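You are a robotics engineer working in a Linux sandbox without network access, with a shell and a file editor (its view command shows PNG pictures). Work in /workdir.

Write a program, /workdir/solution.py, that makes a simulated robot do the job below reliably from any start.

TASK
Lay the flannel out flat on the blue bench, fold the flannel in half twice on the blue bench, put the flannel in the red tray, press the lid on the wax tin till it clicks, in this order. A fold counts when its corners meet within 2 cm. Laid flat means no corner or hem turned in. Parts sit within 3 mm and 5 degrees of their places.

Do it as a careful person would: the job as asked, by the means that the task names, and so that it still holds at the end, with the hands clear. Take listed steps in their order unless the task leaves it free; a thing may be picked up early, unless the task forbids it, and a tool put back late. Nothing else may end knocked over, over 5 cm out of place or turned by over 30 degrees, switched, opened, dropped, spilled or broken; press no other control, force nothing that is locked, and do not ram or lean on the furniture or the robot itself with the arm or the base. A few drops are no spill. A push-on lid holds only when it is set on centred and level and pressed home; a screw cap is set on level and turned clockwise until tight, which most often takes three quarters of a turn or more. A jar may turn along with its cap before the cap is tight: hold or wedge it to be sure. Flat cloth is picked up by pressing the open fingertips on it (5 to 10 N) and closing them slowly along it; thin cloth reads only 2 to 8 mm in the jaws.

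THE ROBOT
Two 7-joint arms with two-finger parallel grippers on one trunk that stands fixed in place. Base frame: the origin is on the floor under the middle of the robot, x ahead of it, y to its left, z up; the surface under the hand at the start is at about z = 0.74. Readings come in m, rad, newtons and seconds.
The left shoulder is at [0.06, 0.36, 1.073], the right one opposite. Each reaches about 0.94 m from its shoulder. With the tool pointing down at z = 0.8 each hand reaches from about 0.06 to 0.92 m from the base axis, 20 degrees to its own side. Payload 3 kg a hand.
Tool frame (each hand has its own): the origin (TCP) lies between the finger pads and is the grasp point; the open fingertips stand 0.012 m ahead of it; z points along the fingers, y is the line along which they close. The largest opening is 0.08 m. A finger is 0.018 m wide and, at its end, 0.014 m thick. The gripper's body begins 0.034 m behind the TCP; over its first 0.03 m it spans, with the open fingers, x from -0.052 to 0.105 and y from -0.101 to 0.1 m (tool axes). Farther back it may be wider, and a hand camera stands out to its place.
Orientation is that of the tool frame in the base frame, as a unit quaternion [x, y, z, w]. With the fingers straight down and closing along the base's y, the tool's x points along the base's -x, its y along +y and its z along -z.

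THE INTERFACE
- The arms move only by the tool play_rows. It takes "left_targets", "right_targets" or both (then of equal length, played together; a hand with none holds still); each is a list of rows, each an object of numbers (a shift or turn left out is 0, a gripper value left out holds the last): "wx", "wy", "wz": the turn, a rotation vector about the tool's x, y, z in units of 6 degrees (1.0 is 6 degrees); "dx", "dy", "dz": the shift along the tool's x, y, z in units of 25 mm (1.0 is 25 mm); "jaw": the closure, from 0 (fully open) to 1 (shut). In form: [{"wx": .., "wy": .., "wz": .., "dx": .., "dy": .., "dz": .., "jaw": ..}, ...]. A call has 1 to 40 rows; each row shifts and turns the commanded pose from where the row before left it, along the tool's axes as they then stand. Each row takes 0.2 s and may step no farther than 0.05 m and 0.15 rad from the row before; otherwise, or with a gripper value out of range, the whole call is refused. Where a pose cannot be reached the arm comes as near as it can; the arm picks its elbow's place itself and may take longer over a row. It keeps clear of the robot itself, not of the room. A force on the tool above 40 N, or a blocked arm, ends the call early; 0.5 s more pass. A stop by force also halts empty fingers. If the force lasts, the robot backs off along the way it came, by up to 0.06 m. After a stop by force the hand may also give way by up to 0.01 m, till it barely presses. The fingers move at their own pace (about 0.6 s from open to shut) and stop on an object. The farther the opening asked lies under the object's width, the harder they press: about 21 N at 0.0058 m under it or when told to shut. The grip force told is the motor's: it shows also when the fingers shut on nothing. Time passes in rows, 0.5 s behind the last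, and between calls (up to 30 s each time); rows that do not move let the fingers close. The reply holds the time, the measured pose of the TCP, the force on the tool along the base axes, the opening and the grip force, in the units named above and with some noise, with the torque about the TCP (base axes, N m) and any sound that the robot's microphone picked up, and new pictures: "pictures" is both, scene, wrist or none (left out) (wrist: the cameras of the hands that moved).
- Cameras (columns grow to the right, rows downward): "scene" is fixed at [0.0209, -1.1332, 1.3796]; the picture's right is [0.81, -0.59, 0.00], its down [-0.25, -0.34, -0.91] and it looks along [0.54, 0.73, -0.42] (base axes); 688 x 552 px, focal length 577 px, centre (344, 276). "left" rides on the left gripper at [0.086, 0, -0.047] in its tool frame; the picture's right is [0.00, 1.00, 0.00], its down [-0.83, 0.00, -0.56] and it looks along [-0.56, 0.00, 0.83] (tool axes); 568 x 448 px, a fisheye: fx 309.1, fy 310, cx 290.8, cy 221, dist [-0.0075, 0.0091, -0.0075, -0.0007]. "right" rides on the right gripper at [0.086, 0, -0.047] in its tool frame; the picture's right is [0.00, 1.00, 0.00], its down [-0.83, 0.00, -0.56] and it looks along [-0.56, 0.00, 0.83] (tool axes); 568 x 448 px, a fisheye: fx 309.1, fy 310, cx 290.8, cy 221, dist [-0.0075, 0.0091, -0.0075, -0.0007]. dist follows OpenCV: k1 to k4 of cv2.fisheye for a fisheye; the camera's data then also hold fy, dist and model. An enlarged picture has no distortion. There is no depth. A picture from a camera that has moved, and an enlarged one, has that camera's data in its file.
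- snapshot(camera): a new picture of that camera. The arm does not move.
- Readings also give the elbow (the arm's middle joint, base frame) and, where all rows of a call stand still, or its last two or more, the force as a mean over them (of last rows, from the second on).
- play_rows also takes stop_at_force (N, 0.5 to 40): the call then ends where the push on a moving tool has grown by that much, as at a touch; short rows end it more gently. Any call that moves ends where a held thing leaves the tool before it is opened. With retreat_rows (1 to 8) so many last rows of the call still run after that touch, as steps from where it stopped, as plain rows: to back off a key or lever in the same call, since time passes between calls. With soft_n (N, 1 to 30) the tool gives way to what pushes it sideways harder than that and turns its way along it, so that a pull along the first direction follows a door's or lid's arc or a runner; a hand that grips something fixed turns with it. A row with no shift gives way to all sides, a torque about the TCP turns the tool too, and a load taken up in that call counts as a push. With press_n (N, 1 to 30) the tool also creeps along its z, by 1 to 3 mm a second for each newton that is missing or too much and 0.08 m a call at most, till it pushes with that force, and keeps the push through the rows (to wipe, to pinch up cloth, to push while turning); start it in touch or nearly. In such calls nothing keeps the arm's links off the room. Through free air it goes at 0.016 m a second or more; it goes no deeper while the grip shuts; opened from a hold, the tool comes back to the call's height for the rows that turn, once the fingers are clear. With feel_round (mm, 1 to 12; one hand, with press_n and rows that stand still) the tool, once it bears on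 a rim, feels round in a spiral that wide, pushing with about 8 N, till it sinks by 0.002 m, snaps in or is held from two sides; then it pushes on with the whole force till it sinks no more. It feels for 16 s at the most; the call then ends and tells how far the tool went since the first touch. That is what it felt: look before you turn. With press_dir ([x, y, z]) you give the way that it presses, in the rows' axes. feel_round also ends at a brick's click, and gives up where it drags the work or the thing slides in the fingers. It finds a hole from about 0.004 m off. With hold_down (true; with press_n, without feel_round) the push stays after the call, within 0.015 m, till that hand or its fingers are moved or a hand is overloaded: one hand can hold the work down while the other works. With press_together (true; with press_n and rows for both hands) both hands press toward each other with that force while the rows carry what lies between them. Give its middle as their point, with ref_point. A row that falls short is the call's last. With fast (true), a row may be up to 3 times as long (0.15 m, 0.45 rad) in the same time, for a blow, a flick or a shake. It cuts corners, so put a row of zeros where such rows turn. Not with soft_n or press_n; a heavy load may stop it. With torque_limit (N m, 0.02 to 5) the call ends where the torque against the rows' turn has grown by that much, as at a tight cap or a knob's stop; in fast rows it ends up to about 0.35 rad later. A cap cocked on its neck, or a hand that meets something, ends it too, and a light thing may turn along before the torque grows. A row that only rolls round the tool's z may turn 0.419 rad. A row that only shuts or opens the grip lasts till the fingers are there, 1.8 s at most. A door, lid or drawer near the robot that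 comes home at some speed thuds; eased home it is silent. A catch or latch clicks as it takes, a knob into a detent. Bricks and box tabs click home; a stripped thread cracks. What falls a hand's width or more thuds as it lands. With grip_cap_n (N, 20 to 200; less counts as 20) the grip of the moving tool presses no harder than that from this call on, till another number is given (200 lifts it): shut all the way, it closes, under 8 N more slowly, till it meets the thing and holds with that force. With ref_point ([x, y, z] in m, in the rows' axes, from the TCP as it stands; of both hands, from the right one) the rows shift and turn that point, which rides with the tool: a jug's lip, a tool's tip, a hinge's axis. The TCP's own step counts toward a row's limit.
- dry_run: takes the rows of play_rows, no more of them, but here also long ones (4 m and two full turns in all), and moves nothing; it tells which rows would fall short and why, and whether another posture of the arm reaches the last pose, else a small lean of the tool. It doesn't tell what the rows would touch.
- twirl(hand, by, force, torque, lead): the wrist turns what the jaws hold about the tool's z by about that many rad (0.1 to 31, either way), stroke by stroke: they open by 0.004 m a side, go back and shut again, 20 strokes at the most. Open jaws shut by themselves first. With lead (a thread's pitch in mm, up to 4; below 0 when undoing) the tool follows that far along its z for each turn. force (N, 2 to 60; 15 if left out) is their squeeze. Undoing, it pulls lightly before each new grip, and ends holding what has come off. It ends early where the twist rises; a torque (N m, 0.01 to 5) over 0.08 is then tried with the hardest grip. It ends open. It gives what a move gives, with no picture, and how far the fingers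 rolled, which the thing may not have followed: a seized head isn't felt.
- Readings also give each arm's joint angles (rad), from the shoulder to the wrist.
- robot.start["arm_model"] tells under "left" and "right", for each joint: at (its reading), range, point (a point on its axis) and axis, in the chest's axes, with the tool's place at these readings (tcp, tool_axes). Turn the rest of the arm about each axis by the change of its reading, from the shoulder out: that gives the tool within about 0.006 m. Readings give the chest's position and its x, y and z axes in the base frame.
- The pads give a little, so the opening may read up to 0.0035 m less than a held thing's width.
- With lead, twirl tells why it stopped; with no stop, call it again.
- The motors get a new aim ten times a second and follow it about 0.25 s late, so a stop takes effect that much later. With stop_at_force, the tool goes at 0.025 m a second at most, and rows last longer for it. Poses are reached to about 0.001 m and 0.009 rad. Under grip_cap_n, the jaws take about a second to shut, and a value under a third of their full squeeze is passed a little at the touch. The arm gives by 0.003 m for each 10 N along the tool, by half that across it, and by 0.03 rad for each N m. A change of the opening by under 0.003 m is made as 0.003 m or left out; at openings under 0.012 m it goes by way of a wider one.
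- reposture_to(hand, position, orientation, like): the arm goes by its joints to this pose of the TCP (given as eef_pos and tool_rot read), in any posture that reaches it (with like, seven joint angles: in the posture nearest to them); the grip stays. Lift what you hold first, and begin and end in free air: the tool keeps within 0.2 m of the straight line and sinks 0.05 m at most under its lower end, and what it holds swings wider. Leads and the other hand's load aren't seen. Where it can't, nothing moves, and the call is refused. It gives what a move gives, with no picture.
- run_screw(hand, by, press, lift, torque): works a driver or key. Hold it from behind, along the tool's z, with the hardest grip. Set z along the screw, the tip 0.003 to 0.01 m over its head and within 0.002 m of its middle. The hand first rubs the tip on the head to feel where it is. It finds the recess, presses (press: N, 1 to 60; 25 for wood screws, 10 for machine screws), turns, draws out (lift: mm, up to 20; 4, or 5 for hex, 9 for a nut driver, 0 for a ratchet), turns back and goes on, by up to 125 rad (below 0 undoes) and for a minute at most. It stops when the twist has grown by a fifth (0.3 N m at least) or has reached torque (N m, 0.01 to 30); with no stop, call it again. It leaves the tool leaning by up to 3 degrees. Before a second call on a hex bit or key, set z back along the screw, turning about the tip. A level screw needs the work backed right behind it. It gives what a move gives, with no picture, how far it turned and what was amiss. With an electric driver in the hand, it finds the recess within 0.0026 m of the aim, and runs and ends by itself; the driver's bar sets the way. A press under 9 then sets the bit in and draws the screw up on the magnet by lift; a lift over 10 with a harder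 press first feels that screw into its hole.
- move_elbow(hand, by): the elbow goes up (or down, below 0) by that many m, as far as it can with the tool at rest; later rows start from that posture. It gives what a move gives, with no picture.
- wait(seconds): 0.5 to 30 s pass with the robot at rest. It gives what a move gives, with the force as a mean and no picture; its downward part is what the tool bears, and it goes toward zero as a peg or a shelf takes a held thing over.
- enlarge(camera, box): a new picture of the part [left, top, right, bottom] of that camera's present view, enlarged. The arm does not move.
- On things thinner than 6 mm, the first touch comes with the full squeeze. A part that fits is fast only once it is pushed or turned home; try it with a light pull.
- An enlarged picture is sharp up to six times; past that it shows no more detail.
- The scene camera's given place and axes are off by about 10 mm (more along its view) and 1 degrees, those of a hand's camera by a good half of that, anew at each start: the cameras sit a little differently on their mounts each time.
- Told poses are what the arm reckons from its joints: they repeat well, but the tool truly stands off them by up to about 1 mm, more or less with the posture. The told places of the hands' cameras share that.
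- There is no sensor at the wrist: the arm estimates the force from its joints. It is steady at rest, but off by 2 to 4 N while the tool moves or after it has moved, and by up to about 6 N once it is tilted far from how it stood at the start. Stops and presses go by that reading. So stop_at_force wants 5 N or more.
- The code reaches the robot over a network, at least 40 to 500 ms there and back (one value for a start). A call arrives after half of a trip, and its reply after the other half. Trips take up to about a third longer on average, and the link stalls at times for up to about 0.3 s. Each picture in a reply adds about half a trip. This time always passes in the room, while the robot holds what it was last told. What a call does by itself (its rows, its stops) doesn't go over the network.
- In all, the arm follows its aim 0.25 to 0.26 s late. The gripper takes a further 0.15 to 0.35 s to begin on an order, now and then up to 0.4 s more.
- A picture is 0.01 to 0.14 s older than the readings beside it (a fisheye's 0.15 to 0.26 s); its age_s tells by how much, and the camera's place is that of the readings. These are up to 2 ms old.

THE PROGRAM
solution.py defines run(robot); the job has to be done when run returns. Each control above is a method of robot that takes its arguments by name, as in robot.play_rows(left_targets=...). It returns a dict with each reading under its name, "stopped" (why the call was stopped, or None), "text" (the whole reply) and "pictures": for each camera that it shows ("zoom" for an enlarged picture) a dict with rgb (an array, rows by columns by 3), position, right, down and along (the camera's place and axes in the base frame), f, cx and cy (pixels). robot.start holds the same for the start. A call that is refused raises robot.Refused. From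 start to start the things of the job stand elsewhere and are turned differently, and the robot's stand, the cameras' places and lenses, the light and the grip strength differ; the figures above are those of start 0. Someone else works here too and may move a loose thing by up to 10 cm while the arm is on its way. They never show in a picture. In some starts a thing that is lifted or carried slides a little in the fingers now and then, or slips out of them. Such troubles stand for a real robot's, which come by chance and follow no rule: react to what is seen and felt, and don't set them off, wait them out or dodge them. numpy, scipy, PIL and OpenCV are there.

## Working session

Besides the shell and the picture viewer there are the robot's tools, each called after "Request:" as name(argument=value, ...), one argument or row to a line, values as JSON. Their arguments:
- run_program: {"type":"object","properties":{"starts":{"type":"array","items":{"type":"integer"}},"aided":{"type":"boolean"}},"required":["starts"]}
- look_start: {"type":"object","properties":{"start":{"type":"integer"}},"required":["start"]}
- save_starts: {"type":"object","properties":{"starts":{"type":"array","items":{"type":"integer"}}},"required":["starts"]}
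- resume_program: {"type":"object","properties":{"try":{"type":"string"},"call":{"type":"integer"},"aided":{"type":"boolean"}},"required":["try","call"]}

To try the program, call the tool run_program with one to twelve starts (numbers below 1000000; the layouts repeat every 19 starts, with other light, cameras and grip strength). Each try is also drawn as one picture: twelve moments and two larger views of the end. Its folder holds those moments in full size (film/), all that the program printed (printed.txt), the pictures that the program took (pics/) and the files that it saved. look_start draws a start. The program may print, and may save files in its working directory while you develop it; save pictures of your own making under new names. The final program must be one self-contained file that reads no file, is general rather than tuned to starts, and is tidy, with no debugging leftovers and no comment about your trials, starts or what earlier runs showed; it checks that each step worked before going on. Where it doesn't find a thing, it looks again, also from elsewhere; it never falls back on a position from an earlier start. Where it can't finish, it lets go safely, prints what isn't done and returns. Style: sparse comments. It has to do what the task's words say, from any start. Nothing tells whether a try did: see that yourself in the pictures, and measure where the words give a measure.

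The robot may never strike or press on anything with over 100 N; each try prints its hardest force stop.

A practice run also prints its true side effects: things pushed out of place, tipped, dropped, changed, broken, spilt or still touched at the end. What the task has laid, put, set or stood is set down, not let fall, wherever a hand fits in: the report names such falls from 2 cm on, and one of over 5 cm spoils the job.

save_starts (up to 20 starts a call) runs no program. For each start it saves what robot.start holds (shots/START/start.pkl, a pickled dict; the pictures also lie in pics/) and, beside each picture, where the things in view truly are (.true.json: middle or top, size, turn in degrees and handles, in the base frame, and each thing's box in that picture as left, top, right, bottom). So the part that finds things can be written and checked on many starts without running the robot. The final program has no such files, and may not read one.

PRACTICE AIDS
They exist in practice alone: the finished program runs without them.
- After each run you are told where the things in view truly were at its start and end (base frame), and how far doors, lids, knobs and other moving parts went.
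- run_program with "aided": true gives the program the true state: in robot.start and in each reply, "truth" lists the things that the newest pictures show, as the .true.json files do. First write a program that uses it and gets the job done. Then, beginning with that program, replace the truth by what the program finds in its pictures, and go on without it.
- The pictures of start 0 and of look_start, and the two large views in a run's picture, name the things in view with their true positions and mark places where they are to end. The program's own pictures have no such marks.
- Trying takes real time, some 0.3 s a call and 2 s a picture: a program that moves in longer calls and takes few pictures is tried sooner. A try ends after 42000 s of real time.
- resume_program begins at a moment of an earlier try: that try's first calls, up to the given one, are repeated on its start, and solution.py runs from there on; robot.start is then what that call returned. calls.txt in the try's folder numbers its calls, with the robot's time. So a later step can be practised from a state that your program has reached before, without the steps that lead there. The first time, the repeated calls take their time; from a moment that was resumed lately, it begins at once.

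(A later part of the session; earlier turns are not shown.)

```bash
cd /workdir; cat dev/xl.py; for f in x1 x2 x3 x4 m1 which; do echo "--- $f"; cat dev/$f.py; done; cat dev/build.sh dev/lg.sh dev/fa.py dev/zc.py dev/dm.py; cat dev/fakebot.py
```

```text
def setup(robot):
    cell = Cell(robot)
    cell.bench = Bench(0.36)
    return cell, Flannel(cell)


def tell(f, what):
    t = f.arms.truth['flannel']
    c = np.array(t['own_corners'])
    gaps = np.sort(norm(c[:, None, :2] - c[None, :, :2])[np.triu_indices(4, 1)])
    print('X', what, 'gaps', gaps.round(3), c.round(3).tolist(), t['lies_open'], t['top_z'], 'w', [f.arms.width(h) for h in HANDS])
    return c


def sweep_shut(f, inward, opening, force=6):
    """inward: {hand: xy direction from the outer to the inner finger}"""
    arms = f.arms
    n = int(opening / 0.004)
    rows = {}
    for h, d in inward.items():
        dy = float(np.sign(arms.rotation(h).inv().apply(np.r_[d, 0])[1]) * (opening - 0.004) / 2 / n / 0.025)
        rows[h] = [dict(jaw=closure(opening * max(1 - (k + 1) / n, 0)), dy=dy * (k > 0)) for k in range(n + 1)]
    arms.play(rows, grip_cap_n=200)
    arms.jaws(list(inward), 0, grip_cap_n=30)


def straddle(f, edges, opening=0.05, inside=0.032, force=6, yaws=None):
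    """edges: {hand: (point on the edge, inward direction)}"""
    arms = f.arms
    def P(z):
        return {h: pose(p + d * (inside - opening / 2), z, wrap(bearing(d) - 90 - easy_yaw(h, p), 180) + easy_yaw(h, p) if yaws is None else yaws[h]) for h, (p, d) in edges.items()}
    arms.move(P(TOUCH + 0.1), P(TOUCH + 0.05), P(TOUCH + 0.02), P(TOUCH + 0.012), opening=opening)
    f.touch_down(P(TOUCH), force)
    sweep_shut(f, {h: d for h, (p, d) in edges.items()}, opening)
    arms.stay(list(edges), 1, pictures='wrist')
    tell(f, 'shut')


def rub(f, hand, a, b, force, yaw, step=0.004):
    arms = f.arms
    arms.move({hand: pose(a, TOUCH + 0.06, yaw)}, {hand: pose(a, TOUCH + 0.03, yaw)}, opening=0)
    f.touch_down({hand: pose(a, TOUCH, yaw)}, force)
    shift = np.r_[np.array(b) - a, 0]
    n = int(norm(shift) / step)
    d = arms.rotation(hand).inv().apply(shift) / 0.025 / n
    arms.play({hand: [dict(dx=float(d[0]), dy=float(d[1]))] * n}, press_n=force)
    log('RUB', arms.force(hand))
    arms.move({hand: pose(b, TOUCH + 0.05, yaw)}, rest=2, pictures='wrist', opening=0.04)


def sides(f, what):
    c = np.array(f.arms.truth['flannel']['own_corners'])
    print('X', what, 'sides', norm(c - np.roll(c, 1, 0)).round(3), c.round(3).tolist())
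    return c


def turn_over(f, hands, d, length, last=0.006, step=0.03):
    """Carries what the hands hold over an arc along d."""
    arms = f.arms
    start = {h: arms.pose(h) for h in hands}
    prof = [(0.01, 0.025), (0.15, 0.075), (0.35, 0.115), (0.5, 0.125), (0.7, 0.09), (0.92, 0.035), (1, last)]
    arms.move(*({h: pose(p[:2] + d * u * length, TOUCH + z, p[3]) for h, p in start.items()} for u, z in prof[:4]), step=step, pictures='both')
    tell(f, 'top')
    arms.move(*({h: pose(p[:2] + d * u * length, TOUCH + z, p[3]) for h, p in start.items()} for u, z in prof[4:]), step=step, pictures='both')
    tell(f, 'landed')
    arms.jaws(hands, 0.05)
    arms.move({h: np.r_[arms.place(h)[:2], TOUCH + 0.15, arms.pose(h)[3], 0] for h in hands}, pictures='both')
    return tell(f, 'released')
--- x1
def xpinch(f, hand, xy, yaw, force, opening, mode, lift=0.04, back=True):
    arms = f.arms
    P = lambda z: {hand: pose(xy, z, yaw)}
    arms.move({hand: pose(arms.place(hand), max(arms.place(hand)[2], TOUCH + 0.05), yaw)}, P(TOUCH + 0.05), P(TOUCH + 0.02), P(TOUCH + 0.012), opening=opening)
    f.touch_down(P(TOUCH), force)
    z0 = arms.place(hand)[2]
    if mode == 'cap':
        arms.jaws([hand], 0, grip_cap_n=30)
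    elif mode == 'hard':
        arms.jaws([hand], 0, grip_cap_n=200)
    else:
        n = int(opening / mode)
        arms.play({hand: [dict(jaw=closure(opening * (1 - (k + 1) / n))) for k in range(n)] + [dict(dx=0.0)] * 2}, press_n=force, grip_cap_n=200)
    w0 = arms.width(hand)
    r = arms.move(P(TOUCH + lift), rest=1, pictures='wrist')
    t = arms.truth['flannel']
    print('X', hand, xy, yaw, 'F', force, 'open', opening, mode, 'z0 %.4f' % z0, 'w', w0, arms.width(hand), 'g', arms.state[hand + '_gripper_force'], np.round(t['own_corners'], 3).tolist())
    if back:
        arms.move(P(TOUCH + 0.012))
        f.touch_down(P(TOUCH), 5)
        arms.jaws([hand], opening)


def setup(robot):
    cell = Cell(robot)
    cell.bench = Bench(0.36)
    return cell, Flannel(cell)


def run(robot):
    cell, f = setup(robot)
    f.arms.move({'left': pose([0.5, 0.2], 1.0, -90), 'right': pose([0.5, -0.1], 0.9, 90)})
    for xy, yaw, force, opening, mode in [((0.5, -0.1), 90, 7, 0.045, 0.003), ((0.5, -0.1), 90, 15, 0.045, 'cap'), ((0.5, -0.1), 90, 7, 0.08, 'cap'),
                                          ((0.5, -0.1), 90, 15, 0.08, 0.004), ((0.5, -0.1), 90, 25, 0.06, 'cap')]:
        xpinch(f, 'right', xy, yaw, force, opening, mode)
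--- x2
def run(robot):
    cell, f = setup(robot)
    arms = f.arms
    arms.move({'left': pose([0.45, -0.05], 0.95, -90), 'right': pose([0.5, -0.42], 1.0, 90)})
    straddle(f, {'left': (np.array([0.411, -0.105]), heading(0))}, yaws={'left': -90})
    p = arms.pose('left')
    L = lambda x, y, z: {'left': pose([x, y], TOUCH + z, -90)}
    arms.move(L(p[0] + 0.003, p[1], 0.03), L(p[0] + 0.03, p[1], 0.09), L(p[0] + 0.08, p[1], 0.14), L(p[0] + 0.1, p[1], 0.2), step=0.03, rest=1, pictures='both')
    tell(f, 'lifted')
    x = 0.55 - 0.0825 + 0.03
    arms.move(L(x + 0.12, 0.23, 0.2), L(x + 0.125, 0.23, 0.16), rest=2, pictures='both')
    tell(f, 'over tray')
    arms.move(*(L(x + d, 0.23, z) for d, z in [(0.12, 0.125), (0.10, 0.095), (0.015, 0.03), (0, 0.012)]), step=0.015, pictures='both')
    tell(f, 'laid')
    arms.jaws(['left'], 0.04)
    arms.move(L(x, 0.23, 0.1), L(0.55, 0.32, 0.25), rest=2, pictures='both')
    tell(f, 'end')
--- x3
def run(robot):
    cell, f = setup(robot)
    arms = f.arms
    out = heading(45)
    arms.move({'left': pose([0.68, 0.05], 0.85, -45), 'right': pose([0.55, -0.2], 0.85, 90)}, pictures='wrist')
    c = sides(f, 'start')
    ideal = lambda c: c[0, :2] + c[2, :2] - c[1, :2]
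    k = ideal(c)
    rub(f, 'left', k - out * 0.028, k - out * 0.055, 8, -45)
    c = sides(f, 'inward')
    k = ideal(c)
    arms.move({'right': pose([0.55, -0.12], TOUCH + 0.02, 90)}, opening=0)
    f.touch_down({'right': pose([0.55, -0.12], TOUCH, 90)}, 15)
    arms.stay(['right'], 2, press_n=15, hold_down=True)
    rub(f, 'left', k - out * 0.08, k + out * 0.01, 7, -45)
    c = sides(f, 'outward')
    k = ideal(c)
    rub(f, 'left', k - out * 0.02, k + out * 0.01, 12, -45)
    c = sides(f, 'outward2')
--- x4
def run(robot):
    cell, f = setup(robot)
    arms = f.arms
    arms.elbows_out()
    for turn, span in ((0, 0.125), (-30, 0.14), (30, 0.14), (-60, 0.17), (60, 0.17), (-90, 0.2), (90, 0.2)):
        pair = Pair([0.52, -0.1], turn, span, [-90, 90])
        arms.can(*cell.route(pair, HOVER), pair.at(TOUCH))
    A, B, C, D = np.array([[0.398, 0.051], [0.407, -0.277], [0.732, -0.271], [0.729, 0.06]])
    d = unit(A + B - C - D)
    e = unit(D - C)
    inside = 0.022
    straddle(f, {'left': (D - e * 0.035, d), 'right': (C + e * 0.035, d)}, 0.04, inside, yaws={'left': bearing(-d) - 90, 'right': bearing(-d) + 90})
    turn_over(f, HANDS, d, norm(A + B - C - D) / 2 - 2 * inside)
    cell.look(Pair([0.5, -0.11], 0, 0.3, [-90, 90]))
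    tell(f, 'fold1')
    M, N = (3 * A + D) / 4, (3 * B + C) / 4
    d = unit(M - N)
    arms.move({'left': pose([0.45, 0.3], 1.0, -90), 'right': pose([0.5, -0.26], 1.0, 0)})
    inside = 0.028
    straddle(f, {'right': (N, d)}, 0.046, inside, yaws={'right': bearing(d) - 90})
    turn_over(f, ['right'], d, norm(M - N) - 2 * inside)
    cell.look(Pair([0.5, -0.05], 0, 0.3, [-90, 90]))
    tell(f, 'fold2')
--- m1
MOST, PREFER, CYCLE = 9, 0, False


def run(robot):
    global MOST, PREFER, CYCLE
    cell = Cell(robot)
    PREFER = which(robot) % 2
    try:
        cell.begin()
        Flannel(cell).do()
        Lid(cell).do()
    except GiveUp as e:
        print('gave up', e)
--- which


KEYS = [(0.5847, 0.115), (0.5722, 0.1718), (0.5816, 0.1137), (0.4813, 0.0634), (0.6199, 0.1471), (0.6268, 0.1057), (0.6459, 0.1606), (0.4825, 0.0512), (0.5894, 0.1276), (0.5793, 0.1137), (0.4796, 0.0727), (0.6338, 0.1458), (0.6662, 0.1665), (0.4823, 0.0551), (0.4063, 0.0585), (0.6693, 0.185), (0.4093, 0.0336), (0.5542, 0.1802), (0.638, 0.2705), (0.5147, 0.1275)]
def which(robot):
    d = norm(np.array(KEYS) - robot.start['left_eef_pos'][:2])
    return int(d.argmin()) if d.min() < 0.002 else -1
#!/bin/bash
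cd /workdir; F=""; for n in "$@"; do F="$F dev/$n.py"; done; cat src/[a-f]_*.py $F > solution.py; python3 -m py_compile solution.py && wc -l solution.py
#!/bin/bash
sed -E 's/play_rows |real=[^ ]+ |stop=None //g; s/ +/ /g' "$@" | cut -c1-${W:-230}
import sys,re,glob,numpy as np
np.set_printoptions(precision=3,suppress=True,linewidth=200)
for d in sorted(glob.glob(f'/workdir/runs/{sys.argv[1]}*')):
    last=None;shapes=[];act=None
    for l in open(d+'/log.txt'):
        if 'TRUE' in l: last=l
        if l.startswith('SHAPE'): shapes.append(l)
        if l.startswith('HOLD'): act=l.strip()
        if l.startswith('STAGE'):
            if act and ('fold' in act or 'stow' in act) and last:
                c=np.array(eval(re.search(r'\[\[.*\]\]',last).group(0)))
                D=np.linalg.norm(c[:,None,:2]-c[None,:,:2],axis=-1)
                ds=sorted(D[np.triu_indices(4,1)])
                print(d.split('/')[-1],act[:95]); print('    ->',l.split()[1],'gaps',np.array(ds),c.round(3).tolist(),last.split()[-2:]); print('      ',shapes[0][:105].strip() if shapes else '')
            shapes=[];act=None
import sys
exec(open('/workdir/dev/tl.py').read())
# zc.py run x y [n]: crops round a point in the closest pictures
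ims=[];lab=[]
for spec in sys.argv[1:]:
    run,x,y,lo,hi=spec.split(',')
    d=f'/workdir/runs/{run}'; mo=pickle.load(open(d+'/cal.pkl','rb'))[0] if os.path.exists(d+'/cal.pkl') else None
    c=[]
    for f in sorted(glob.glob(d+'/pics/*t.png')):
        n=int(os.path.basename(f)[:3])
        if not int(lo)<=n<=int(hi): continue
        v=load(f,mo); p=np.array([float(x),float(y),0.745]); uv=v.project(p)
        if 30<uv[0]<538 and 30<uv[1]<330: c.append((norm(v.place-p),f,v,uv))
    for dist,f,v,uv in sorted(c,key=lambda a:a[0])[:4]:
        r=int(310*0.05/dist); im=cv2.getRectSubPix(v.rgb[...,::-1].copy(),(2*r,2*r),tuple(map(float,uv)))
        ims.append(im); lab.append(run[4:]+' '+os.path.basename(f)[:-4])
cv2.imwrite('/workdir/tmp/m.png',mont(ims,4,400,lab))
import sys,glob,cv2,os
sys.path.insert(0,'/workdir'); from mont import mont
r=sys.argv[1]; w=int(sys.argv[2]) if len(sys.argv)>2 else 300
rows=[sorted(glob.glob(d+'/d[0-9]*.png')) for d in sorted(glob.glob(f'/workdir/runs/{r}*'))]
n=int(sys.argv[3]) if len(sys.argv)>3 else max(map(len,rows))
import numpy as np
ims=[];lab=[]
for row in rows:
    for k in range(-(-len(row)//n)*n):
        if k<len(row): ims.append(row[k]); lab.append(row[k].split('/')[-2][9:]+' '+os.path.basename(row[k])[:-4])
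        else: ims.append(np.zeros((10,100,3),np.uint8)); lab.append('')
cv2.imwrite('/workdir/tmp/m.png',mont(ims,n,w,lab))
"""Kinematic stand-in with drawn pictures, to catch slips in the code before a real try."""
import os,sys,json,glob,pickle,traceback
os.makedirs('/workdir/tmp/fake',exist_ok=True); os.chdir('/workdir/tmp/fake')
exec(compile(open('/workdir/solution.py').read(),'/workdir/solution.py','exec'))
L=pickle.load(open('../layouts.pkl','rb'))
class Fake:
    class Refused(Exception): pass
    def __init__(s,n):
        s.start=pickle.load(open(f'/workdir/shots/{n}/start.pkl','rb')); T=L[n]
        s.cam={h:s.start['pictures'][h] for h in HANDS}
        s.p={h:np.array(s.start[h+'_eef_pos']) for h in HANDS}; s.r={h:Rotation.from_quat(s.start[h+'_tool_rot']) for h in HANDS}
        s.w=dict.fromkeys(HANDS,0.08); s.t=0; s.edge=T['blue bench']['top'][0]-.3375
        s.tray=np.array(T['red tray']['centre'][:2]); s.tin=np.array(T['wax tin']['centre'][:2]); s.lid=np.array(T['wax tin lid']['centre'][:2]); s.lidz=.752
        s.poly=np.array(T['flannel']['corners'])[:,:2]; c=s.poly.mean(0); s.poly=c+(s.poly-c)*1.15
        s.tex=cv2.GaussianBlur(np.random.rand(1200,1200).astype(np.float32),(0,0),2)*2+0.0
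        s.worst=dict(reach=1,gap=1,arm=1,yaw=0,room=1); s.held=None
        s.start['pictures']={h:s.draw(h) for h in HANDS}
    def draw(s,h):
        R=s.r[h]; pic=dict(s.cam[h]); pic.update(position=s.p[h]+R.apply([.086,0,-.047]),right=R.apply([0,1,0]),down=R.apply(unit([-.83,0,-.56])),along=R.apply(unit([-.56,0,.83])))
        v=View(pic,h); px=np.stack(np.meshgrid(np.arange(568),np.arange(448)),-1); d=v.rays(px)
        hit=lambda z:(v.place+d*((z-v.place[2])/np.minimum(d[...,2],-1e-3))[...,None])[...,:2]
        q=hit(.74); m=((q+[0,1.2])/.002).astype(np.float32)
        im=np.array([80,105,140.])*(cv2.remap(s.tex,m[...,0],m[...,1],1,borderMode=cv2.BORDER_REFLECT)[...,None]*.5+.5)
        im[q[...,0]<s.edge-.008]=(40,50,45)
        im[abs(hit(.77)-s.tray).max(-1)<.1225]=(190,60,55)
        im[norm(hit(.767)-s.tin)<.025]=(200,150,50)
        r=norm(hit(s.lidz)-s.lid); im[r<.028]=(30,50,100); im[abs(r-.019)<.0012]=(200,200,200)
        q=hit(.743); P=s.poly if cross(s.poly,np.roll(s.poly,-1,0)).sum()>0 else s.poly[::-1]
        a=np.clip(np.min([cross(unit(b-a),q-a) for a,b in zip(P,np.roll(P,-1,0))],0)/.0012+.5,0,1)[...,None]
        im=im*(1-a)+a*np.array([200,170,50])
        pic['rgb']=im.clip(0,255).astype(np.uint8); return pic
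    def dry_run(s,**k):
        assert all(len(r)<=40 for r in k.values()); return dict(text='every row is in reach')
    def wait(s,seconds): return s.play_rows(right_targets=[{}])
    def play_rows(s,left_targets=None,right_targets=None,pictures=None,**o):
        rows={h:r for h,r in zip(HANDS,(left_targets,right_targets)) if r}
        n={len(r) for r in rows.values()}; assert len(n)==1 and 1<=max(n)<=40,n
        stopped=None; sound=''
        for k in range(max(n)):
            for h,r in rows.items():
                g=lambda a:r[k].get(a,0); d=np.array([g('dx'),g('dy'),g('dz')])*.025; w=np.radians([g('wx'),g('wy'),g('wz')])*6
                assert norm(d)<=.05 and norm(w)<=(.419 if norm(w[:2])+norm(d)<1e-9 else .15),(d,w)
                s.p[h]=s.p[h]+s.r[h].apply(d); s.r[h]=s.r[h]*Rotation.from_rotvec(w)
                atlid=norm(s.p[h][:2]-s.lid)<.01
                if 'press_n' in o:
                    s.p[h][2]=.754 if not atlid else .774 if s.held else .780
                    if atlid and o['press_n']>20: sound='heard: snap'
                if 'jaw' in r[k]:
                    s.w[h]=.08*(1-r[k]['jaw'])
                    if s.w[h]<.001 and s.p[h][2]<.765: s.w[h]=.055 if atlid else .003; s.held=h if atlid else None
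                    elif s.held==h: s.held=None
                if s.held==h: s.lid=s.p[h][:2].copy(); s.lidz=s.p[h][2]-.003
            ax={h:s.r[h].as_matrix() for h in HANDS}
            P={h:np.r_[s.p[h],wrap(bearing(ax[h][:,1])-90-easy_yaw(h,s.p[h][:2]))+easy_yaw(h,s.p[h][:2])] for h in HANDS}
            now=dict(reach=min(spare_reach(h,s.p[h][:2],s.p[h][2],np.degrees(np.arctan2(ax[h][0,2],-ax[h][2,2]))) for h in HANDS),gap=body_gap(P['left'],P['right']),arm=arm_gap(s.p['left'][:2],s.p['right'][:2]),yaw=-max(abs(P[h][3]-easy_yaw(h,P[h][:2])) for h in HANDS))
            for a,v in now.items():
                if v<s.worst[a]: s.worst[a]=round(float(v),3); s.worst[a+'@']=round(s.t)
            s.t+=.2
            if o.get('stop_at_force')==6 and len(rows)==2 and norm(s.p['left']-s.p['right'])>s.taut: stopped='force'; break
        s.t+=.8
        out=dict(t=round(s.t,1),stopped=stopped,text=sound,pictures={h:s.draw(h) for h in rows} if pictures else {})
        for h in HANDS: out.update({h+'_eef_pos':list(s.p[h]),h+'_tool_rot':list(s.r[h].as_quat()),h+'_grip_width':s.w[h],h+'_contact_force':[0,0,7*('press_n' in o)],h+'_gripper_force':30,h+'_elbow':[0,0,0],h+'_ft_torque':[0,0,0]})
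        return out
real_lay=Flannel.lay
def lay(self,track,step):
    pair=track[-1][0]; way=np.sign((pair.middle-track[0][0].middle)@heading(pair.turn))
    real_lay(self,track,step); f=self.arms.robot; f.n+=self.stage==LOOSE
    if self.stage==LOOSE and f.n>1: pair=pair.but(middle=pair.middle+way*heading(pair.turn)*.02)
    box=lambda a,l,w:[(a,-w/2),(a,w/2),(a-l,w/2),(a-l,-w/2)]
    P={LOOSE:[(.02,-.22),(.02,.22),(-.22,0)] if f.n==1 else [(.012,-.165),(.012,.1),(-.1,.165),(-.318,.165),(-.318,-.165)] if f.n==2 else box(.012,.33,.33),FLAT:box(.012,.165,.33),HALF:box(.012,.165,.165),QUARTER:box(.063,.165,.165)}[self.stage]
    f.poly=pair.middle+np.array(P)@np.array([way*heading(pair.turn),heading(pair.turn+90)]); f.taut=.24
Flannel.lay=lay
for n in map(int,sys.argv[1:]):
    f=Fake(n); f.n=0; f.taut=.41; t=time.process_time(); LOG=open(f'log{n}.txt','w')
    try: run(f)
    except Exception: print(traceback.format_exc()[-420:]); sys.exit()
    print(n,'t',round(f.t),'cpu',round(time.process_time()-t),*[f'{k}={v}' for k,v in f.worst.items() if '@' not in k or k=='reach@'],*[l.split()[1] if l[0]=='S' else l.strip()[7:30] for l in open(f'log{n}.txt') if l.startswith(('STAGE','MISHAP','LID DONE'))],flush=True)
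```

```bash
cd /workdir; python3 dev/fa.py 012 | cut -c1-260; ls runs | tail -25
```

```text
012_start1 HOLD fold 0 [ 0.5749 -0.1044] -0.07655681384187574 to [ 0.616 -0.042] 70
    -> 1 gaps [0.007 0.008 0.331 0.335 0.336 0.34 ] [[0.408, -0.119, 0.741], [0.411, -0.125, 0.742], [0.721, -0.241, 0.741], [0.727, -0.236, 0.741]] ['0.51', '0.756']
       SHAPE 1 off [ 0.0051 -0.0046 -0.0005 -0.0067] stray 0.0042 blunt 0.0063 skew 0.0009 area 0.490 [[0.409, -
012_start1 HOLD fold 1 [ 0.5988 -0.1111] -20.3339825685415 to [ 0.424 -0.108] 0
    -> -1 gaps [0.007 0.012 0.014 0.024 0.027 0.033] [[0.584, -0.179, 0.743], [0.571, -0.184, 0.741], [0.568, -0.208, 0.741], [0.583, -0.186, 0.744]] ['0.28', '0.77']
       SHAPE 2 off [ 0.0195 -0.0015 -0.001   0.0084] stray 0.0128 blunt 0.0165 skew 0.0070 area 0.269 [[0.581, -
012_start10 HOLD fold 0 [ 0.5636 -0.1092] 1.0253672036089085 to [ 0.616 -0.042] 70
    -> 1 gaps [0.005 0.011 0.327 0.328 0.332 0.333] [[0.419, -0.125, 0.75], [0.725, -0.241, 0.75], [0.729, -0.231, 0.741], [0.414, -0.124, 0.741]] ['0.5', '0.759']
       SHAPE 1 off [-0.0012 -0.0062 -0.0001 -0.0077] stray 0.0051 blunt 0.0069 skew 0.0007 area 0.482 [[0.416, -
012_start10 HOLD fold 1 [ 0.6021 -0.1152] -20.301006301463417 to [ 0.424 -0.108] 0
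    -> 2 gaps [0.002 0.011 0.013 0.014 0.02  0.022] [[0.555, -0.179, 0.741], [0.577, -0.182, 0.749], [0.575, -0.183, 0.741], [0.565, -0.174, 0.741]] ['0.26', '0.772']
       SHAPE 2 off [ 0.0046  0.0006 -0.0003 -0.0043] stray 0.0059 blunt 0.0087 skew 0.0126 area 0.252 [[0.415, -
012_start10 HOLD stow [ 0.449  -0.1045] -2.2417314935364914
    -> -1 gaps [0.014 0.014 0.072 0.083 0.085 0.096] [[0.545, 0.148, 0.748], [0.641, 0.151, 0.756], [0.63, 0.143, 0.756], [0.558, 0.143, 0.745]] ['0.21', '0.777']
       SHAPE 2 off [ 0.0033 -0.0303  0.0014 -0.0373] stray 0.0070 blunt 0.0069 skew 0.0023 area 0.203 [[0.636, 0
012_start3 HOLD fold 0 [ 0.6045 -0.1437] 0.21460558418124265 to [ 0.666 -0.09 ] 62
    -> 1 gaps [0.004 0.007 0.335 0.337 0.338 0.341] [[0.445, -0.145, 0.743], [0.743, -0.303, 0.741], [0.749, -0.299, 0.741], [0.449, -0.143, 0.741]] ['0.52', '0.756']
       SHAPE 1 off [ 0.0055 -0.0051  0.006  -0.0024] stray 0.0034 blunt 0.0041 skew 0.0041 area 0.501 [[0.449, -
012_start5 HOLD fold 0 [ 0.5257 -0.1063] 0.41492096305421455 to [ 0.572 -0.018] 70
    -> 1 gaps [0.001 0.006 0.337 0.337 0.338 0.338] [[0.681, -0.211, 0.741], [0.681, -0.212, 0.743], [0.362, -0.099, 0.741], [0.365, -0.094, 0.741]] ['0.51', '0.755']
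       SHAPE 1 off [ 0.0042 -0.0046  0.0024 -0.0033] stray 0.0031 blunt 0.0043 skew 0.0033 area 0.497 [[0.362, -
012_start6 HOLD fold 0 [ 0.5479 -0.0705] -0.4655025194033442 to [ 0.616 -0.024] 70
    -> 1 gaps [0.009 0.02  0.325 0.331 0.333 0.338] [[0.423, -0.086, 0.741], [0.722, -0.214, 0.741], [0.724, -0.223, 0.742], [0.409, -0.1, 0.744]] ['0.5', '0.759']
       SHAPE 1 off [ 0.0102 -0.0029  0.0006 -0.0148] stray 0.0069 blunt 0.0059 skew 0.0023 area 0.485 [[0.405, -
012_start8 HOLD fold 0 [ 0.5726 -0.0983] 5.154195623531933 to [ 0.616 -0.048] 70
    -> 1 gaps [0.007 0.023 0.317 0.317 0.338 0.338] [[0.406, -0.121, 0.741], [0.723, -0.239, 0.741], [0.72, -0.245, 0.742], [0.429, -0.12, 0.743]] ['0.51', '0.757']
       SHAPE 1 off [ 0.005  -0.0031  0.0053 -0.0081] stray 0.0098 blunt 0.0113 skew 0.0042 area 0.495 [[0.405, -
012_start9 HOLD fold 0 [ 0.5656 -0.1068] -3.568417682412246 to [ 0.616 -0.042] 70
    -> -1 gaps [0.013 0.021 0.327 0.331 0.334 0.339] [[0.412, -0.107, 0.741], [0.727, -0.219, 0.745], [0.724, -0.24, 0.741], [0.416, -0.119, 0.741]] ['0.51', '0.764']
       SHAPE 1 off [ 0.0056 -0.0032 -0.0016 -0.0057] stray 0.0104 blunt 0.0115 skew 0.0016 area 0.491 [[0.407, -
010_start10
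010_start13
010_start2
010_start3
010_start4
010_start6
010_start8
010_start9
011_start4
012_start0
012_start1
012_start10
012_start11
012_start2
012_start3
012_start4
012_start5
012_start6
012_start7
012_start8
012_start9
013_start10
014_start10
015_start11
016_start10
```

```bash
cd /workdir; for s in 10; do awk '/HOLD fold 0/{p=1} p' runs/012_start$s/log.txt | grep -v -E 'SITE|TRAY|dry' | head -60 | W=200 dev/lg.sh; done
```

```text
HOLD fold 0 [ 0.5636 -0.1092] 1.0253672036089085 to [ 0.616 -0.042] 70
#69 t=148.7 l:[ 0.562 0.0436 0.8406 -89.0275 -0.0014] F[-0.3, 0.3, 0.6] w0.0452 g0.0 r:[ 0.5677 -0.2619 0.8397 90.8912 0.3252] F[-0.4, 3.1, -0.6] w0.0452 g0.1 [0.26 0.27 1.31] [ 0.24 -0.36 1.35]
 TRUE [[0.403, 0.05, 0.75], [0.411, -0.277, 0.752], [0.74, -0.268, 0.741], [0.733, 0.061, 0.741]] 0.98 0.752
#70 t=150.3 l:[ 0.5607 0.0438 0.766 -89.0275 -0.0014] F[-0.2, -0.3, 1.0] w0.0452 g0.0 r:[ 0.5659 -0.2613 0.7664 91.1346 -0.0818] F[-0.9, 1.4, 1.1] w0.0452 g0.1
#71 t=151.6 l:[ 0.5602 0.0434 0.7543 -89.0276 0.0041] F[0.4, 0.0, 2.5] w0.0452 g0.1 r:[ 0.5664 -0.2622 0.7545 91.1345 -0.0016] F[0.9, 1.6, 2.1] w0.0452 g0.1
#72 t=153.0 l:[ 0.5604 0.0434 0.7539 -89.0276 0.0041] F[-0.6, 0.8, 6.4] w0.0452 g0.2 r:[ 0.5666 -0.2622 0.754 91.1345 -0.0016] F[-1.5, 1.1, 5.7] w0.0452 g0.2
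#73 t=155.6 l:[ 0.561 0.0431 0.7538 -88.5405 0.3282] F[2.2, 0.5, 7.8] w0.0024 g34.1 r:[ 0.5672 -0.2618 0.7541 91.1342 0.077 ] F[-0.9, 2.0, 5.3] w0.0024 g30.8
#74 t=156.5 l:[ 0.56 0.0436 0.776 -89.1894 -0.2437] F[-0.1, 0.2, -1.5] w0.0024 g34.9 r:[ 0.5652 -0.2626 0.7762 90.6483 0.0009] F[-1.1, 2.2, -0.3] w0.0024 g31.2
#75 t=158.5 l:[ 0.5617 0.0445 0.964 -88.7034 -0.1621] F[1.1, -0.4, -0.9] w0.0024 g33.9 r:[ 0.5674 -0.2608 0.965 91.1347 0.2439] F[-1.9, 1.7, -0.9] w0.0024 g30.7
#76 t=161.7 l:[ 0.3978 -0.1917 0.9396 -20.733 0.1539] F[1.7, -1.4, -1.8] w0.0024 g34.6 r:[ 0.6855 -0.2964 0.9386 159.7182 -0.2459] F[-2.6, 2.4, -0.3] w0.0024 g31.0 [0.2 0.2 1.32] [ 0.26 -0.39 1.33]
 TRUE [[0.385, -0.211, 0.78], [0.696, -0.308, 0.778], [0.698, -0.298, 0.773], [0.382, -0.198, 0.775]] 0.1 0.941
#77 t=166.0 l:[ 0.4702 0.0091 0.762 -19.6973 0.0737] F[0.2, -0.8, 0.8] w0.0024 g34.9 r:[ 0.7581 -0.0944 0.7631 160.5482 0.3387] F[-1.8, 0.7, 0.4] w0.0024 g31.1
#78 t=167.4 l:[ 0.4704 0.0096 0.7619 -19.6973 -0.0196] F[-0.8, 0.2, -0.1] w0.0404 g0.1 r:[ 0.7578 -0.0941 0.7619 160.5481 -0.0742] F[0.3, 0.3, 0.2] w0.0404 g0.1
#79 t=170.6 l:[ 0.5914 0.0422 1.0804 -90.0005 -0.1621] F[0.0, 0.0, -0.8] w0.0452 g0.0 r:[ 0.5904 -0.2577 1.0818 89.6763 0.1612] F[0.1, 2.3, -0.8] w0.0452 g0.1 [0.2 0.3 1.36] [ 0.13 -0.34 1.39]
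 TRUE [[0.419, -0.125, 0.75], [0.725, -0.241, 0.75], [0.729, -0.231, 0.741], [0.414, -0.124, 0.741]] 0.5 0.759
SHAPE 1 off [-0.0012 -0.0062 -0.0001 -0.0077] stray 0.0051 blunt 0.0069 skew 0.0007 area 0.482 [[0.416, -0.13], [0.724, -0.245], [0.78, -0.097], [0.47, 0.018]]
STAGE 1 call 79 area 0.48
STATE 6 call 80 area 0.48 [(95, 0.8, 0.16, (327, 151)), (85, 1.5, 0.14, (152, 332)), (80, 1.1, 0.1, (331, 153)), (104, 1.3, 0.07, (152, 327))]
HOLD fold 1 [ 0.6021 -0.1152] -20.301006301463417 to [ 0.424 -0.108] 0
#81 t=174.2 l:[ 0.6263 -0.0515 0.8395 -110.3635 0.1881] F[-0.3, -0.9, 0.0] w0.0452 g0.0 r:[ 0.5788 -0.1772 0.8402 69.7962 -0.4132] F[-0.3, 0.7, 0.4] w0.0452 g0.0 [0.31 0.24 1.24] [ 0.26 -0.33 1.33]
 TRUE [[0.419, -0.125, 0.75], [0.725, -0.241, 0.75], [0.729, -0.231, 0.741], [0.414, -0.124, 0.741]] 0.5 0.759
#82 t=175.8 l:[ 0.6258 -0.0523 0.7661 -110.2039 0.188 ] F[-0.7, 0.6, 1.3] w0.0452 g0.0 r:[ 0.5795 -0.1777 0.7662 69.8899 0.3473] F[-0.4, 0.7, 1.0] w0.0452 g0.1
#83 t=177.4 l:[ 0.6258 -0.0524 0.7563 -110.2037 -0.0284] F[0.7, 1.1, 4.4] w0.0452 g0.0 r:[ 0.5794 -0.178 0.7551 69.4773 0. ] F[-1.1, 0.0, 5.0] w0.0452 g0.0
#84 t=178.7 l:[ 0.6258 -0.0518 0.7544 -110.1098 -0.0283] F[-0.2, 1.2, 4.3] w0.0452 g0.0 r:[ 0.5794 -0.1782 0.7549 69.4773 0.0289] F[-0.4, 1.3, 6.5] w0.0452 g0.0
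#85 t=180.1 l:[ 0.6261 -0.0523 0.7542 -110.1095 0.0373] F[0.6, 2.0, 7.2] w0.0452 g0.1 r:[ 0.5793 -0.1782 0.7549 69.4773 0.0289] F[-0.2, 1.4, 6.4] w0.0452 g0.0
#86 t=182.4 l:[ 0.6258 -0.0533 0.754 -109.9502 0.0658] F[-0.6, -0.3, 7.4] w0.0024 g39.1 r:[ 0.5798 -0.1777 0.7551 69.4773 0.0653] F[-0.4, 1.9, 6.5] w0.0036 g32.9
#87 t=183.6 l:[ 0.6245 -0.0513 0.7755 -110.3635 -0.1881] F[-1.8, -1.3, -0.3] w0.0024 g39.0 r:[ 0.5777 -0.1782 0.7753 69.7963 -0.0656] F[0.5, 3.0, -1.9] w0.0036 g32.6
#88 t=185.9 l:[ 0.6258 -0.0525 0.9633 -110.3631 -0.319 ] F[-0.4, -1.0, 0.3] w0.0024 g39.5 r:[ 0.5797 -0.1787 0.9644 69.7965 -0.2252] F[-0.2, 2.6, -0.4] w0.0036 g32.3
#89 t=187.8 l:[ 0.6393 -0.0409 0.9397 -90.3242 0.0813] F[0.1, -1.5, -0.1] w0.0024 g38.7 r:[ 0.6388 -0.1752 0.9386 89.5955 0.1608] F[-1.0, 2.0, 0.5] w0.0036 g32.3 [0.31 0.28 1.27] [ 0.24 -0.34 1.34]
 TRUE [[0.626, -0.174, 0.78], [0.648, -0.176, 0.777], [0.639, -0.179, 0.775], [0.638, -0.171, 0.776]] 0.08 0.943
#90 t=192.2 l:[ 0.4252 -0.0421 0.7627 -89.838 0.0809] F[2.8, -1.2, 2.6] w0.0024 g39.1 r:[ 0.4241 -0.1752 0.7655 90.4045 0.3234] F[-0.5, 1.4, 6.9] w0.0036 g33.0
#91 t=195.1 l:[ 0.4246 -0.0423 0.7616 -89.838 0.0809] F[1.4, -0.5, 1.0] w0.04 g0.0 r:[ 0.4239 -0.1747 0.7669 90.4049 0.0807] F[-0.3, 1.2, -0.4] w0.0396 g0.1
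#92 t=197.9 l:[ 0.4953 0.0425 1.081 -89.9191 0.0809] F[0.5, -0.5, -0.6] w0.0452 g0.0 r:[ 0.4956 -0.2597 1.0764 90. 0. ] F[-0.7, 1.9, 0.7] w0.0448 g0.0 [0.11 0.31 1.39] [ 0.04 -0.33 1.4 ]
 TRUE [[0.555, -0.179, 0.741], [0.577, -0.182, 0.749], [0.575, -0.183, 0.741], [0.565, -0.174, 0.741]] 0.26 0.772
SHAPE 2 off [ 0.0046 0.0006 -0.0003 -0.0043] stray 0.0059 blunt 0.0087 skew 0.0126 area 0.252 [[0.415, -0.021], [0.409, -0.19], [0.574, -0.183], [0.576, -0.019]]
STAGE 2 call 92 area 0.25
#93 t=201.8 l:[ 0.3992 0.2002 1.1391 -0.229 0.229 ] F[-0.5, -0.7, -0.4] w0.0452 g0.0 r:[ 0.4 -0.3989 1.1395 -0.2292 -0.1146] F[0.0, 2.1, -0.3] w0.0448 g0.1 [-0.08 0.27 1.36] [-0.06 -0.27 1.36]
 TRUE [[0.555, -0.179, 0.741], [0.577, -0.182, 0.749], [0.575, -0.183, 0.741], [0.565, -0.174, 0.741]] 0.26 0.772
STATE 7 call 93 area 0.25 [(111, 2.1, 0.33, False), (87, 2.3, 0.19, (160, 162)), (92, 1.5, 0.2, (163, 156)), (97, 2.4, 0.37, (155, 162))]
HOLD stow [ 0.449 -0.1045] -2.2417314935364914
#94 t=205.7 l:[ 0.4522 -0.0317 0.8395 -88.3795 -0.2419] F[0.6, 0.0, -0.1] w0.0452 g0.1 r:[ 0.4462 -0.1763 0.8406 91.7827 -0.0798] F[-0.4, 1.7, 0.3] w0.0448 g0.0 [0.28 0.3 1.31] [ 0.18 -0.33 1.37]
 TRUE [[0.555, -0.179, 0.741], [0.577, -0.182, 0.749], [0.575, -0.183, 0.741], [0.565, -0.174, 0.741]] 0.26 0.772
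#95 t=207.3 l:[ 0.4514 -0.0318 0.7667 -88.2174 -0.2418] F[0.7, 0.5, 2.7] w0.0452 g0.0 r:[ 0.4469 -0.1778 0.7665 91.6205 0.1598] F[-1.4, 2.2, 0.7] w0.0448 g0.0
#96 t=209.0 stop=stopped in row 3 (right hand): the force on the tool changed by as much as was asked; the commanded pose now lies on the row's line, as far along as t l:[ 0.452 -0.032 0.7569 -88.2997
#97 t=210.4 l:[ 0.4522 -0.0318 0.756 -88.2997 0.0774] F[-0.6, 0.9, 6.1] w0.0452 g0.6 r:[ 0.4463 -0.1769 0.7567 91.6202 0.3218] F[-1.6, 1.1, 6.6] w0.0444 g0.1
#98 t=211.7 l:[ 0.4522 -0.0319 0.756 -88.2997 0.0774] F[-0.9, 1.3, 6.9] w0.0452 g0.8 r:[ 0.4462 -0.177 0.7565 91.6195 0.5637] F[-0.3, 1.4, 7.9] w0.0448 g0.0
#99 t=214.3 l:[ 0.452 -0.0323 0.7565 -88.2168 0.1671] F[-0.8, -1.5, 5.3] w0.0032 g39.4 r:[ 0.4473 -0.1767 0.7566 91.2964 0.0783] F[-0.4, 1.8, 8.5] w0.0032 g38.5
#100 t=215.4 l:[ 0.4517 -0.0327 0.776 -88.703 -0.0875] F[-0.5, -0.3, -0.4] w0.0032 g39.0 r:[ 0.4446 -0.1758 0.7764 91.9448 0.0055] F[-0.6, 1.7, -0.2] w0.0032 g38.7
#101 t=217.4 l:[ 0.5009 -0.0332 0.9343 -88.2173 -0.0025] F[0.3, -0.6, -0.9] w0.0032 g39.3 r:[ 0.4968 -0.1802 0.934 91.4589 -0.4062] F[-0.1, 1.4, -0.3] w0.0032 g38.4
#102 t=220.1 l:[ 0.5517 0.3011 0.9525 -87.245 0.0868] F[-0.8, -0.4, 0.4] w0.0032 g38.5 r:[ 0.5483 0.1557 0.9542 92.7557 0.3318] F[-0.8, 1.5, -0.3] w0.0032 g38.6 [0.15 0.36 1.39] [ 0.28 -0.22 1.27]
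 TRUE [[0.529, 0.146, 0.769], [0.551, 0.152, 0.828], [0.538, 0.15, 0.825], [0.534, 0.144, 0.767]] 0.07 0.96
#103 t=222.6 l:[ 0.6509 0.2987 0.914 -87.0832 0.0789] F[0.1, -0.6, 0.4] w0.0032 g39.1 r:[ 0.6485 0.1542 0.9138 92.9999 -0.0085] F[-0.4, 1.2, 0.6] w0.0032 g39.3 [0.25 0.42 1.33] [ 0.32 -0.19 1.18]
 TRUE [[0.59, 0.143, 0.746], [0.658, 0.148, 0.788], [0.649, 0.147, 0.784], [0.604, 0.141, 0.745]] 0.13 0.92
#104 t=226.9 l:[ 0.5264 0.3011 0.7745 -87.0834 -0.1579] F[0.8, -1.3, 1.2] w0.0032 g38.9 r:[ 0.5243 0.1549 0.7747 92.917 -0.245 ] F[0.6, 1.7, 1.6] w0.0032 g39.1
#105 t=228.4 stop=stopped in row 4 (left hand): the force on the tool changed by as much as was asked; the commanded pose now lies on the row's line, as far along as th l:[ 0.5272 0.3003 0.7706 -87.08
#106 t=229.8 l:[ 0.5271 0.3003 0.7703 -87.2453 -0.0752] F[-0.2, 0.2, 4.9] w0.0032 g38.7 r:[ 0.5241 0.1551 0.7634 92.9168 0.0082] F[-0.3, 1.6, 1.1] w0.0032 g38.9
#107 t=231.2 l:[ 0.5271 0.3001 0.7704 -87.2453 -0.0752] F[-0.3, 0.1, 4.8] w0.0032 g39.3 r:[ 0.5242 0.1551 0.7614 92.917 0.0872] F[-0.3, 0.8, 3.8] w0.0032 g39.1
#108 t=232.6 l:[ 0.527 0.3001 0.7704 -87.2453 -0.0752] F[-0.3, 0.1, 4.7] w0.0032 g39.0 r:[ 0.5243 0.1553 0.7612 92.9173 0.1702] F[-0.4, 0.4, 4.6] w0.0032 g38.7
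#109 t=235.3 l:[ 0.5267 0.3001 0.7707 -87.0834 -0.0748] F[-0.6, -0.4, 0.2] w0.0452 g0.0 r:[ 0.5235 0.1556 0.7607 93.0006 0.4905] F[-0.4, 1.6, 4.5] w0.0448 g0.1
#110 t=236.8 l:[ 0.5061 0.302 0.7639 -87.0834 -0.0748] F[0.7, -0.6, -1.2] w0.0452 g0.2 r:[ 0.5046 0.1567 0.7605 92.9172 0.7309] F[1.6, 0.3, 4.2] w0.0448 g0.5
```

```bash
cd /workdir; for s in 1 6 8 3 5; do echo "== $s"; awk '/HOLD fold 1/{p=1} p' runs/012_start$s/log.txt | grep -v -E 'SITE|TRAY|dry' | head -18 | W=190 dev/lg.sh; done
```

```text
== 1
HOLD fold 1 [ 0.5988 -0.1111] -20.3339825685415 to [ 0.424 -0.108] 0
#85 t=180.7 l:[ 0.6231 -0.0477 0.8398 -110.1091 -0.1968] F[0.2, -2.2, 1.1] w0.0454 g0.1 r:[ 0.575 -0.1747 0.8403 69.8902 -0.1595] F[-1.0, -0.5, -0.5] w0.0445 g0.1 [0.3 0.23 1.25] [ 0.25 -0.3
 TRUE [[0.408, -0.119, 0.741], [0.411, -0.125, 0.742], [0.721, -0.241, 0.741], [0.727, -0.236, 0.741]] 0.51 0.756
#86 t=182.1 l:[ 0.6224 -0.0471 0.7658 -110.6169 0.0652] F[-1.6, -3.0, 1.0] w0.0454 g0.1 r:[ 0.5754 -0.174 0.7664 69.3833 -0.2247] F[-0.7, -0.3, 0.4] w0.0445 g0.1
#87 t=183.5 l:[ 0.622 -0.0481 0.7549 -110.1097 0.0656] F[-2.4, -1.0, -0.1] w0.0454 g0.2 r:[ 0.5756 -0.1745 0.7554 70.0501 0.1315] F[-1.9, -0.2, 4.9] w0.0445 g0.2
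#88 t=185.2 l:[ 0.6231 -0.0484 0.7541 -110.1095 0.1312] F[-4.0, -0.3, 7.1] w0.0445 g0.2 r:[ 0.5758 -0.1744 0.7552 70.0501 0.1315] F[-2.5, -0.9, 7.0] w0.0445 g0.5
#89 t=186.5 l:[ 0.6231 -0.0484 0.7541 -110.1095 0.1312] F[-4.1, -0.3, 7.1] w0.0445 g0.1 r:[ 0.5758 -0.1744 0.7552 70.0501 0.1315] F[-2.5, -0.9, 6.9] w0.0445 g0.7
#90 t=189.0 l:[ 0.6231 -0.0489 0.7543 -110.1091 0.2907] F[-5.1, -1.4, 6.8] w0.0021 g36.9 r:[ 0.5756 -0.174 0.7552 69.7972 0.5443] F[-1.8, 0.4, 5.5] w0.004 g36.6
#91 t=189.8 l:[ 0.6214 -0.0472 0.7736 -110.2034 -0.1311] F[-3.3, -4.0, -1.4] w0.0021 g37.1 r:[ 0.5746 -0.175 0.7759 69.7962 -0.2536] F[1.9, 2.7, -1.2] w0.0038 g37.3
#92 t=191.7 l:[ 0.6225 -0.0468 0.9637 -110.6169 0.029 ] F[-2.1, -3.7, -0.3] w0.0021 g36.8 r:[ 0.5754 -0.1748 0.964 69.7961 -0.188 ] F[0.1, 2.5, -1.3] w0.0038 g37.0
#93 t=193.6 l:[ 0.6393 -0.0404 0.9402 -90.081 -0.162 ] F[0.0, -2.4, -0.4] w0.0021 g36.8 r:[ 0.6398 -0.1762 0.9392 89.5955 -0.1608] F[-0.4, -1.2, -0.4] w0.0038 g37.4 [0.3 0.27 1.27] [ 0.24 -0
 TRUE [[0.624, -0.178, 0.772], [0.623, -0.179, 0.777], [0.654, -0.208, 0.8], [0.659, -0.18, 0.776]] 0.09 0.943
#94 t=197.7 l:[ 0.4244 -0.0415 0.7635 -89.8377 0.0814] F[-0.8, -2.3, 4.6] w0.0021 g37.3 r:[ 0.4248 -0.1761 0.7642 90.1617 0.5672] F[0.4, -1.9, 8.1] w0.0042 g37.3
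#95 t=199.9 l:[ 0.4247 -0.0413 0.7624 -89.8379 0.0002] F[-0.3, -2.0, 1.2] w0.0399 g0.0 r:[ 0.4248 -0.1757 0.7653 90.1623 0.2432] F[-0.5, -0.1, 0.4] w0.0399 g0.0
#96 t=202.6 l:[ 0.4948 0.042 1.0808 -89.8379 0. ] F[-1.2, -2.7, -0.7] w0.0449 g0.1 r:[ 0.495 -0.2587 1.0768 90.1623 0.2432] F[-0.3, -1.4, 0.4] w0.0447 g0.0 [0.11 0.31 1.39] [ 0.04 -0.33 1.4 
 TRUE [[0.584, -0.179, 0.743], [0.571, -0.184, 0.741], [0.568, -0.208, 0.741], [0.583, -0.186, 0.744]] 0.28 0.77
SHAPE 2 off [ 0.0195 -0.0015 -0.001 0.0084] stray 0.0128 blunt 0.0165 skew 0.0070 area 0.269 [[0.581, -0.205], [0.586, -0.02], [0.422, -0.027], [0.408, -0.19]]
SHAPE 1 off [-0.1455 -0.0015 -0.166 0.0084] stray 0.0128 blunt 0.0165 skew 0.0070 area 0.269 [[0.581, -0.205], [0.586, -0.02], [0.422, -0.027], [0.408, -0.19]]
== 6
== 8
HOLD fold 1 [ 0.5952 -0.1177] -20.39545147213738 to [ 0.424 -0.108] 0
#119 t=236.0 l:[ 0.6184 -0.0552 0.839 -110.3632 0.0654] F[-0.4, -0.5, 0.2] w0.0445 g0.1 r:[ 0.5703 -0.1819 0.8384 69.6366 -0.1227] F[1.5, 0.0, -0.8] w0.0445 g0.0 [0.32 0.25 1.24] [ 0.25 -0.3
 TRUE [[0.406, -0.121, 0.741], [0.723, -0.239, 0.741], [0.72, -0.245, 0.742], [0.429, -0.12, 0.743]] 0.51 0.757
BARE 73
#120 t=237.3 l:[ 0.619 -0.0542 0.7668 -110.363 0.1309] F[-1.2, -0.1, -0.5] w0.0445 g0.1 r:[ 0.5718 -0.1816 0.7669 69.6366 -0.1227] F[1.7, -0.1, 1.0] w0.0445 g0.1
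#121 t=238.8 stop=stopped in row 3 (right hand): the force on the tool changed by as much as was asked; the commanded pose now lies on the row's line, as far along as t l:[ 0.6192 -0.0539 0.
#122 t=239.9 l:[ 0.6196 -0.054 0.7539 -110.3632 0.0573] F[-2.8, 0.0, 5.0] w0.0445 g0.0 r:[ 0.5722 -0.1807 0.7551 69.731 -0.037 ] F[0.5, 0.4, 6.1] w0.0445 g0.1
#123 t=241.1 l:[ 0.6195 -0.0541 0.7538 -110.3634 0.1227] F[-1.1, 1.2, 7.2] w0.0445 g0.1 r:[ 0.5723 -0.1807 0.755 69.6367 0.0286] F[0.0, 0.1, 7.6] w0.0445 g0.1
#124 t=246.7 l:[ 0.6197 -0.0543 0.7538 -110.3633 -0.0941] F[-1.6, -1.4, 5.7] w0.0 g10.8 r:[ 0.5725 -0.1799 0.7556 69.6378 -0.0736] F[-0.2, 0.3, 9.5] w0.0024 g29.2
#125 t=248.2 l:[ 0.6183 -0.0536 0.7761 -110.3632 0.0573] F[-1.0, -0.6, -0.3] w0.0 g10.9 r:[ 0.5718 -0.1817 0.7757 69.6368 0.0654] F[1.7, -0.3, -0.7] w0.0024 g29.1
#126 t=248.9 l:[ 0.6183 -0.0536 0.776 -110.3632 0.0573] F[-1.0, -0.6, -0.3] w0.0 g10.6 r:[ 0.5717 -0.1818 0.7757 69.6368 0.0654] F[1.5, -0.4, -0.7] w0.0024 g29.0
MISHAP a pinch has missed
#127 t=250.6 l:[ 0.6183 -0.0536 0.776 -110.3632 0.0573] F[-1.1, -0.5, -0.3] w0.0 g11.0 r:[ 0.5707 -0.1825 0.7651 69.6368 0.0654] F[2.2, 0.2, 0.5] w0.0024 g29.3
#128 t=252.0 l:[ 0.6182 -0.0536 0.776 -110.3632 0.0573] F[-1.2, -0.5, -0.4] w0.0454 g0.1 r:[ 0.5708 -0.1825 0.7651 69.6368 0.0654] F[2.3, 0.2, 0.6] w0.0452 g0.0
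#129 t=254.5 l:[ 0.5919 0.0339 1.0797 -90.3243 -0.0817] F[-0.2, -1.6, 1.7] w0.0454 g0.0 r:[ 0.5916 -0.2649 1.0806 89.6758 0. ] F[1.3, 1.3, -0.8] w0.0452 g0.0 [0.2 0.31 1.36] [ 0.13 -0.35 1.3
 TRUE [[0.418, -0.136, 0.741], [0.717, -0.242, 0.741], [0.702, -0.252, 0.741], [0.45, -0.137, 0.744]] 0.48 0.766
STATE 10 call 129 area 0.46 [(99, 1.7, 0.11, (144, 311)), (154, 0.0, 0.72, False), (121, 0.1, 1.31, False), (153, 0.0, 1.18, False), (91, 0.7, 0.15, (145, 326)), (83, 1.0, 0.16, (327, 144))]
SHAPE 0 off [-0.0143 -0.1707 -0.0065 -0.1757] stray 0.0098 blunt 0.0092 skew 0.0001 area 0.463 [[0.418, -0.14], [0.713, -0.252], [0.772, -0.103], [0.468, 0.006]]
== 3
== 5
```

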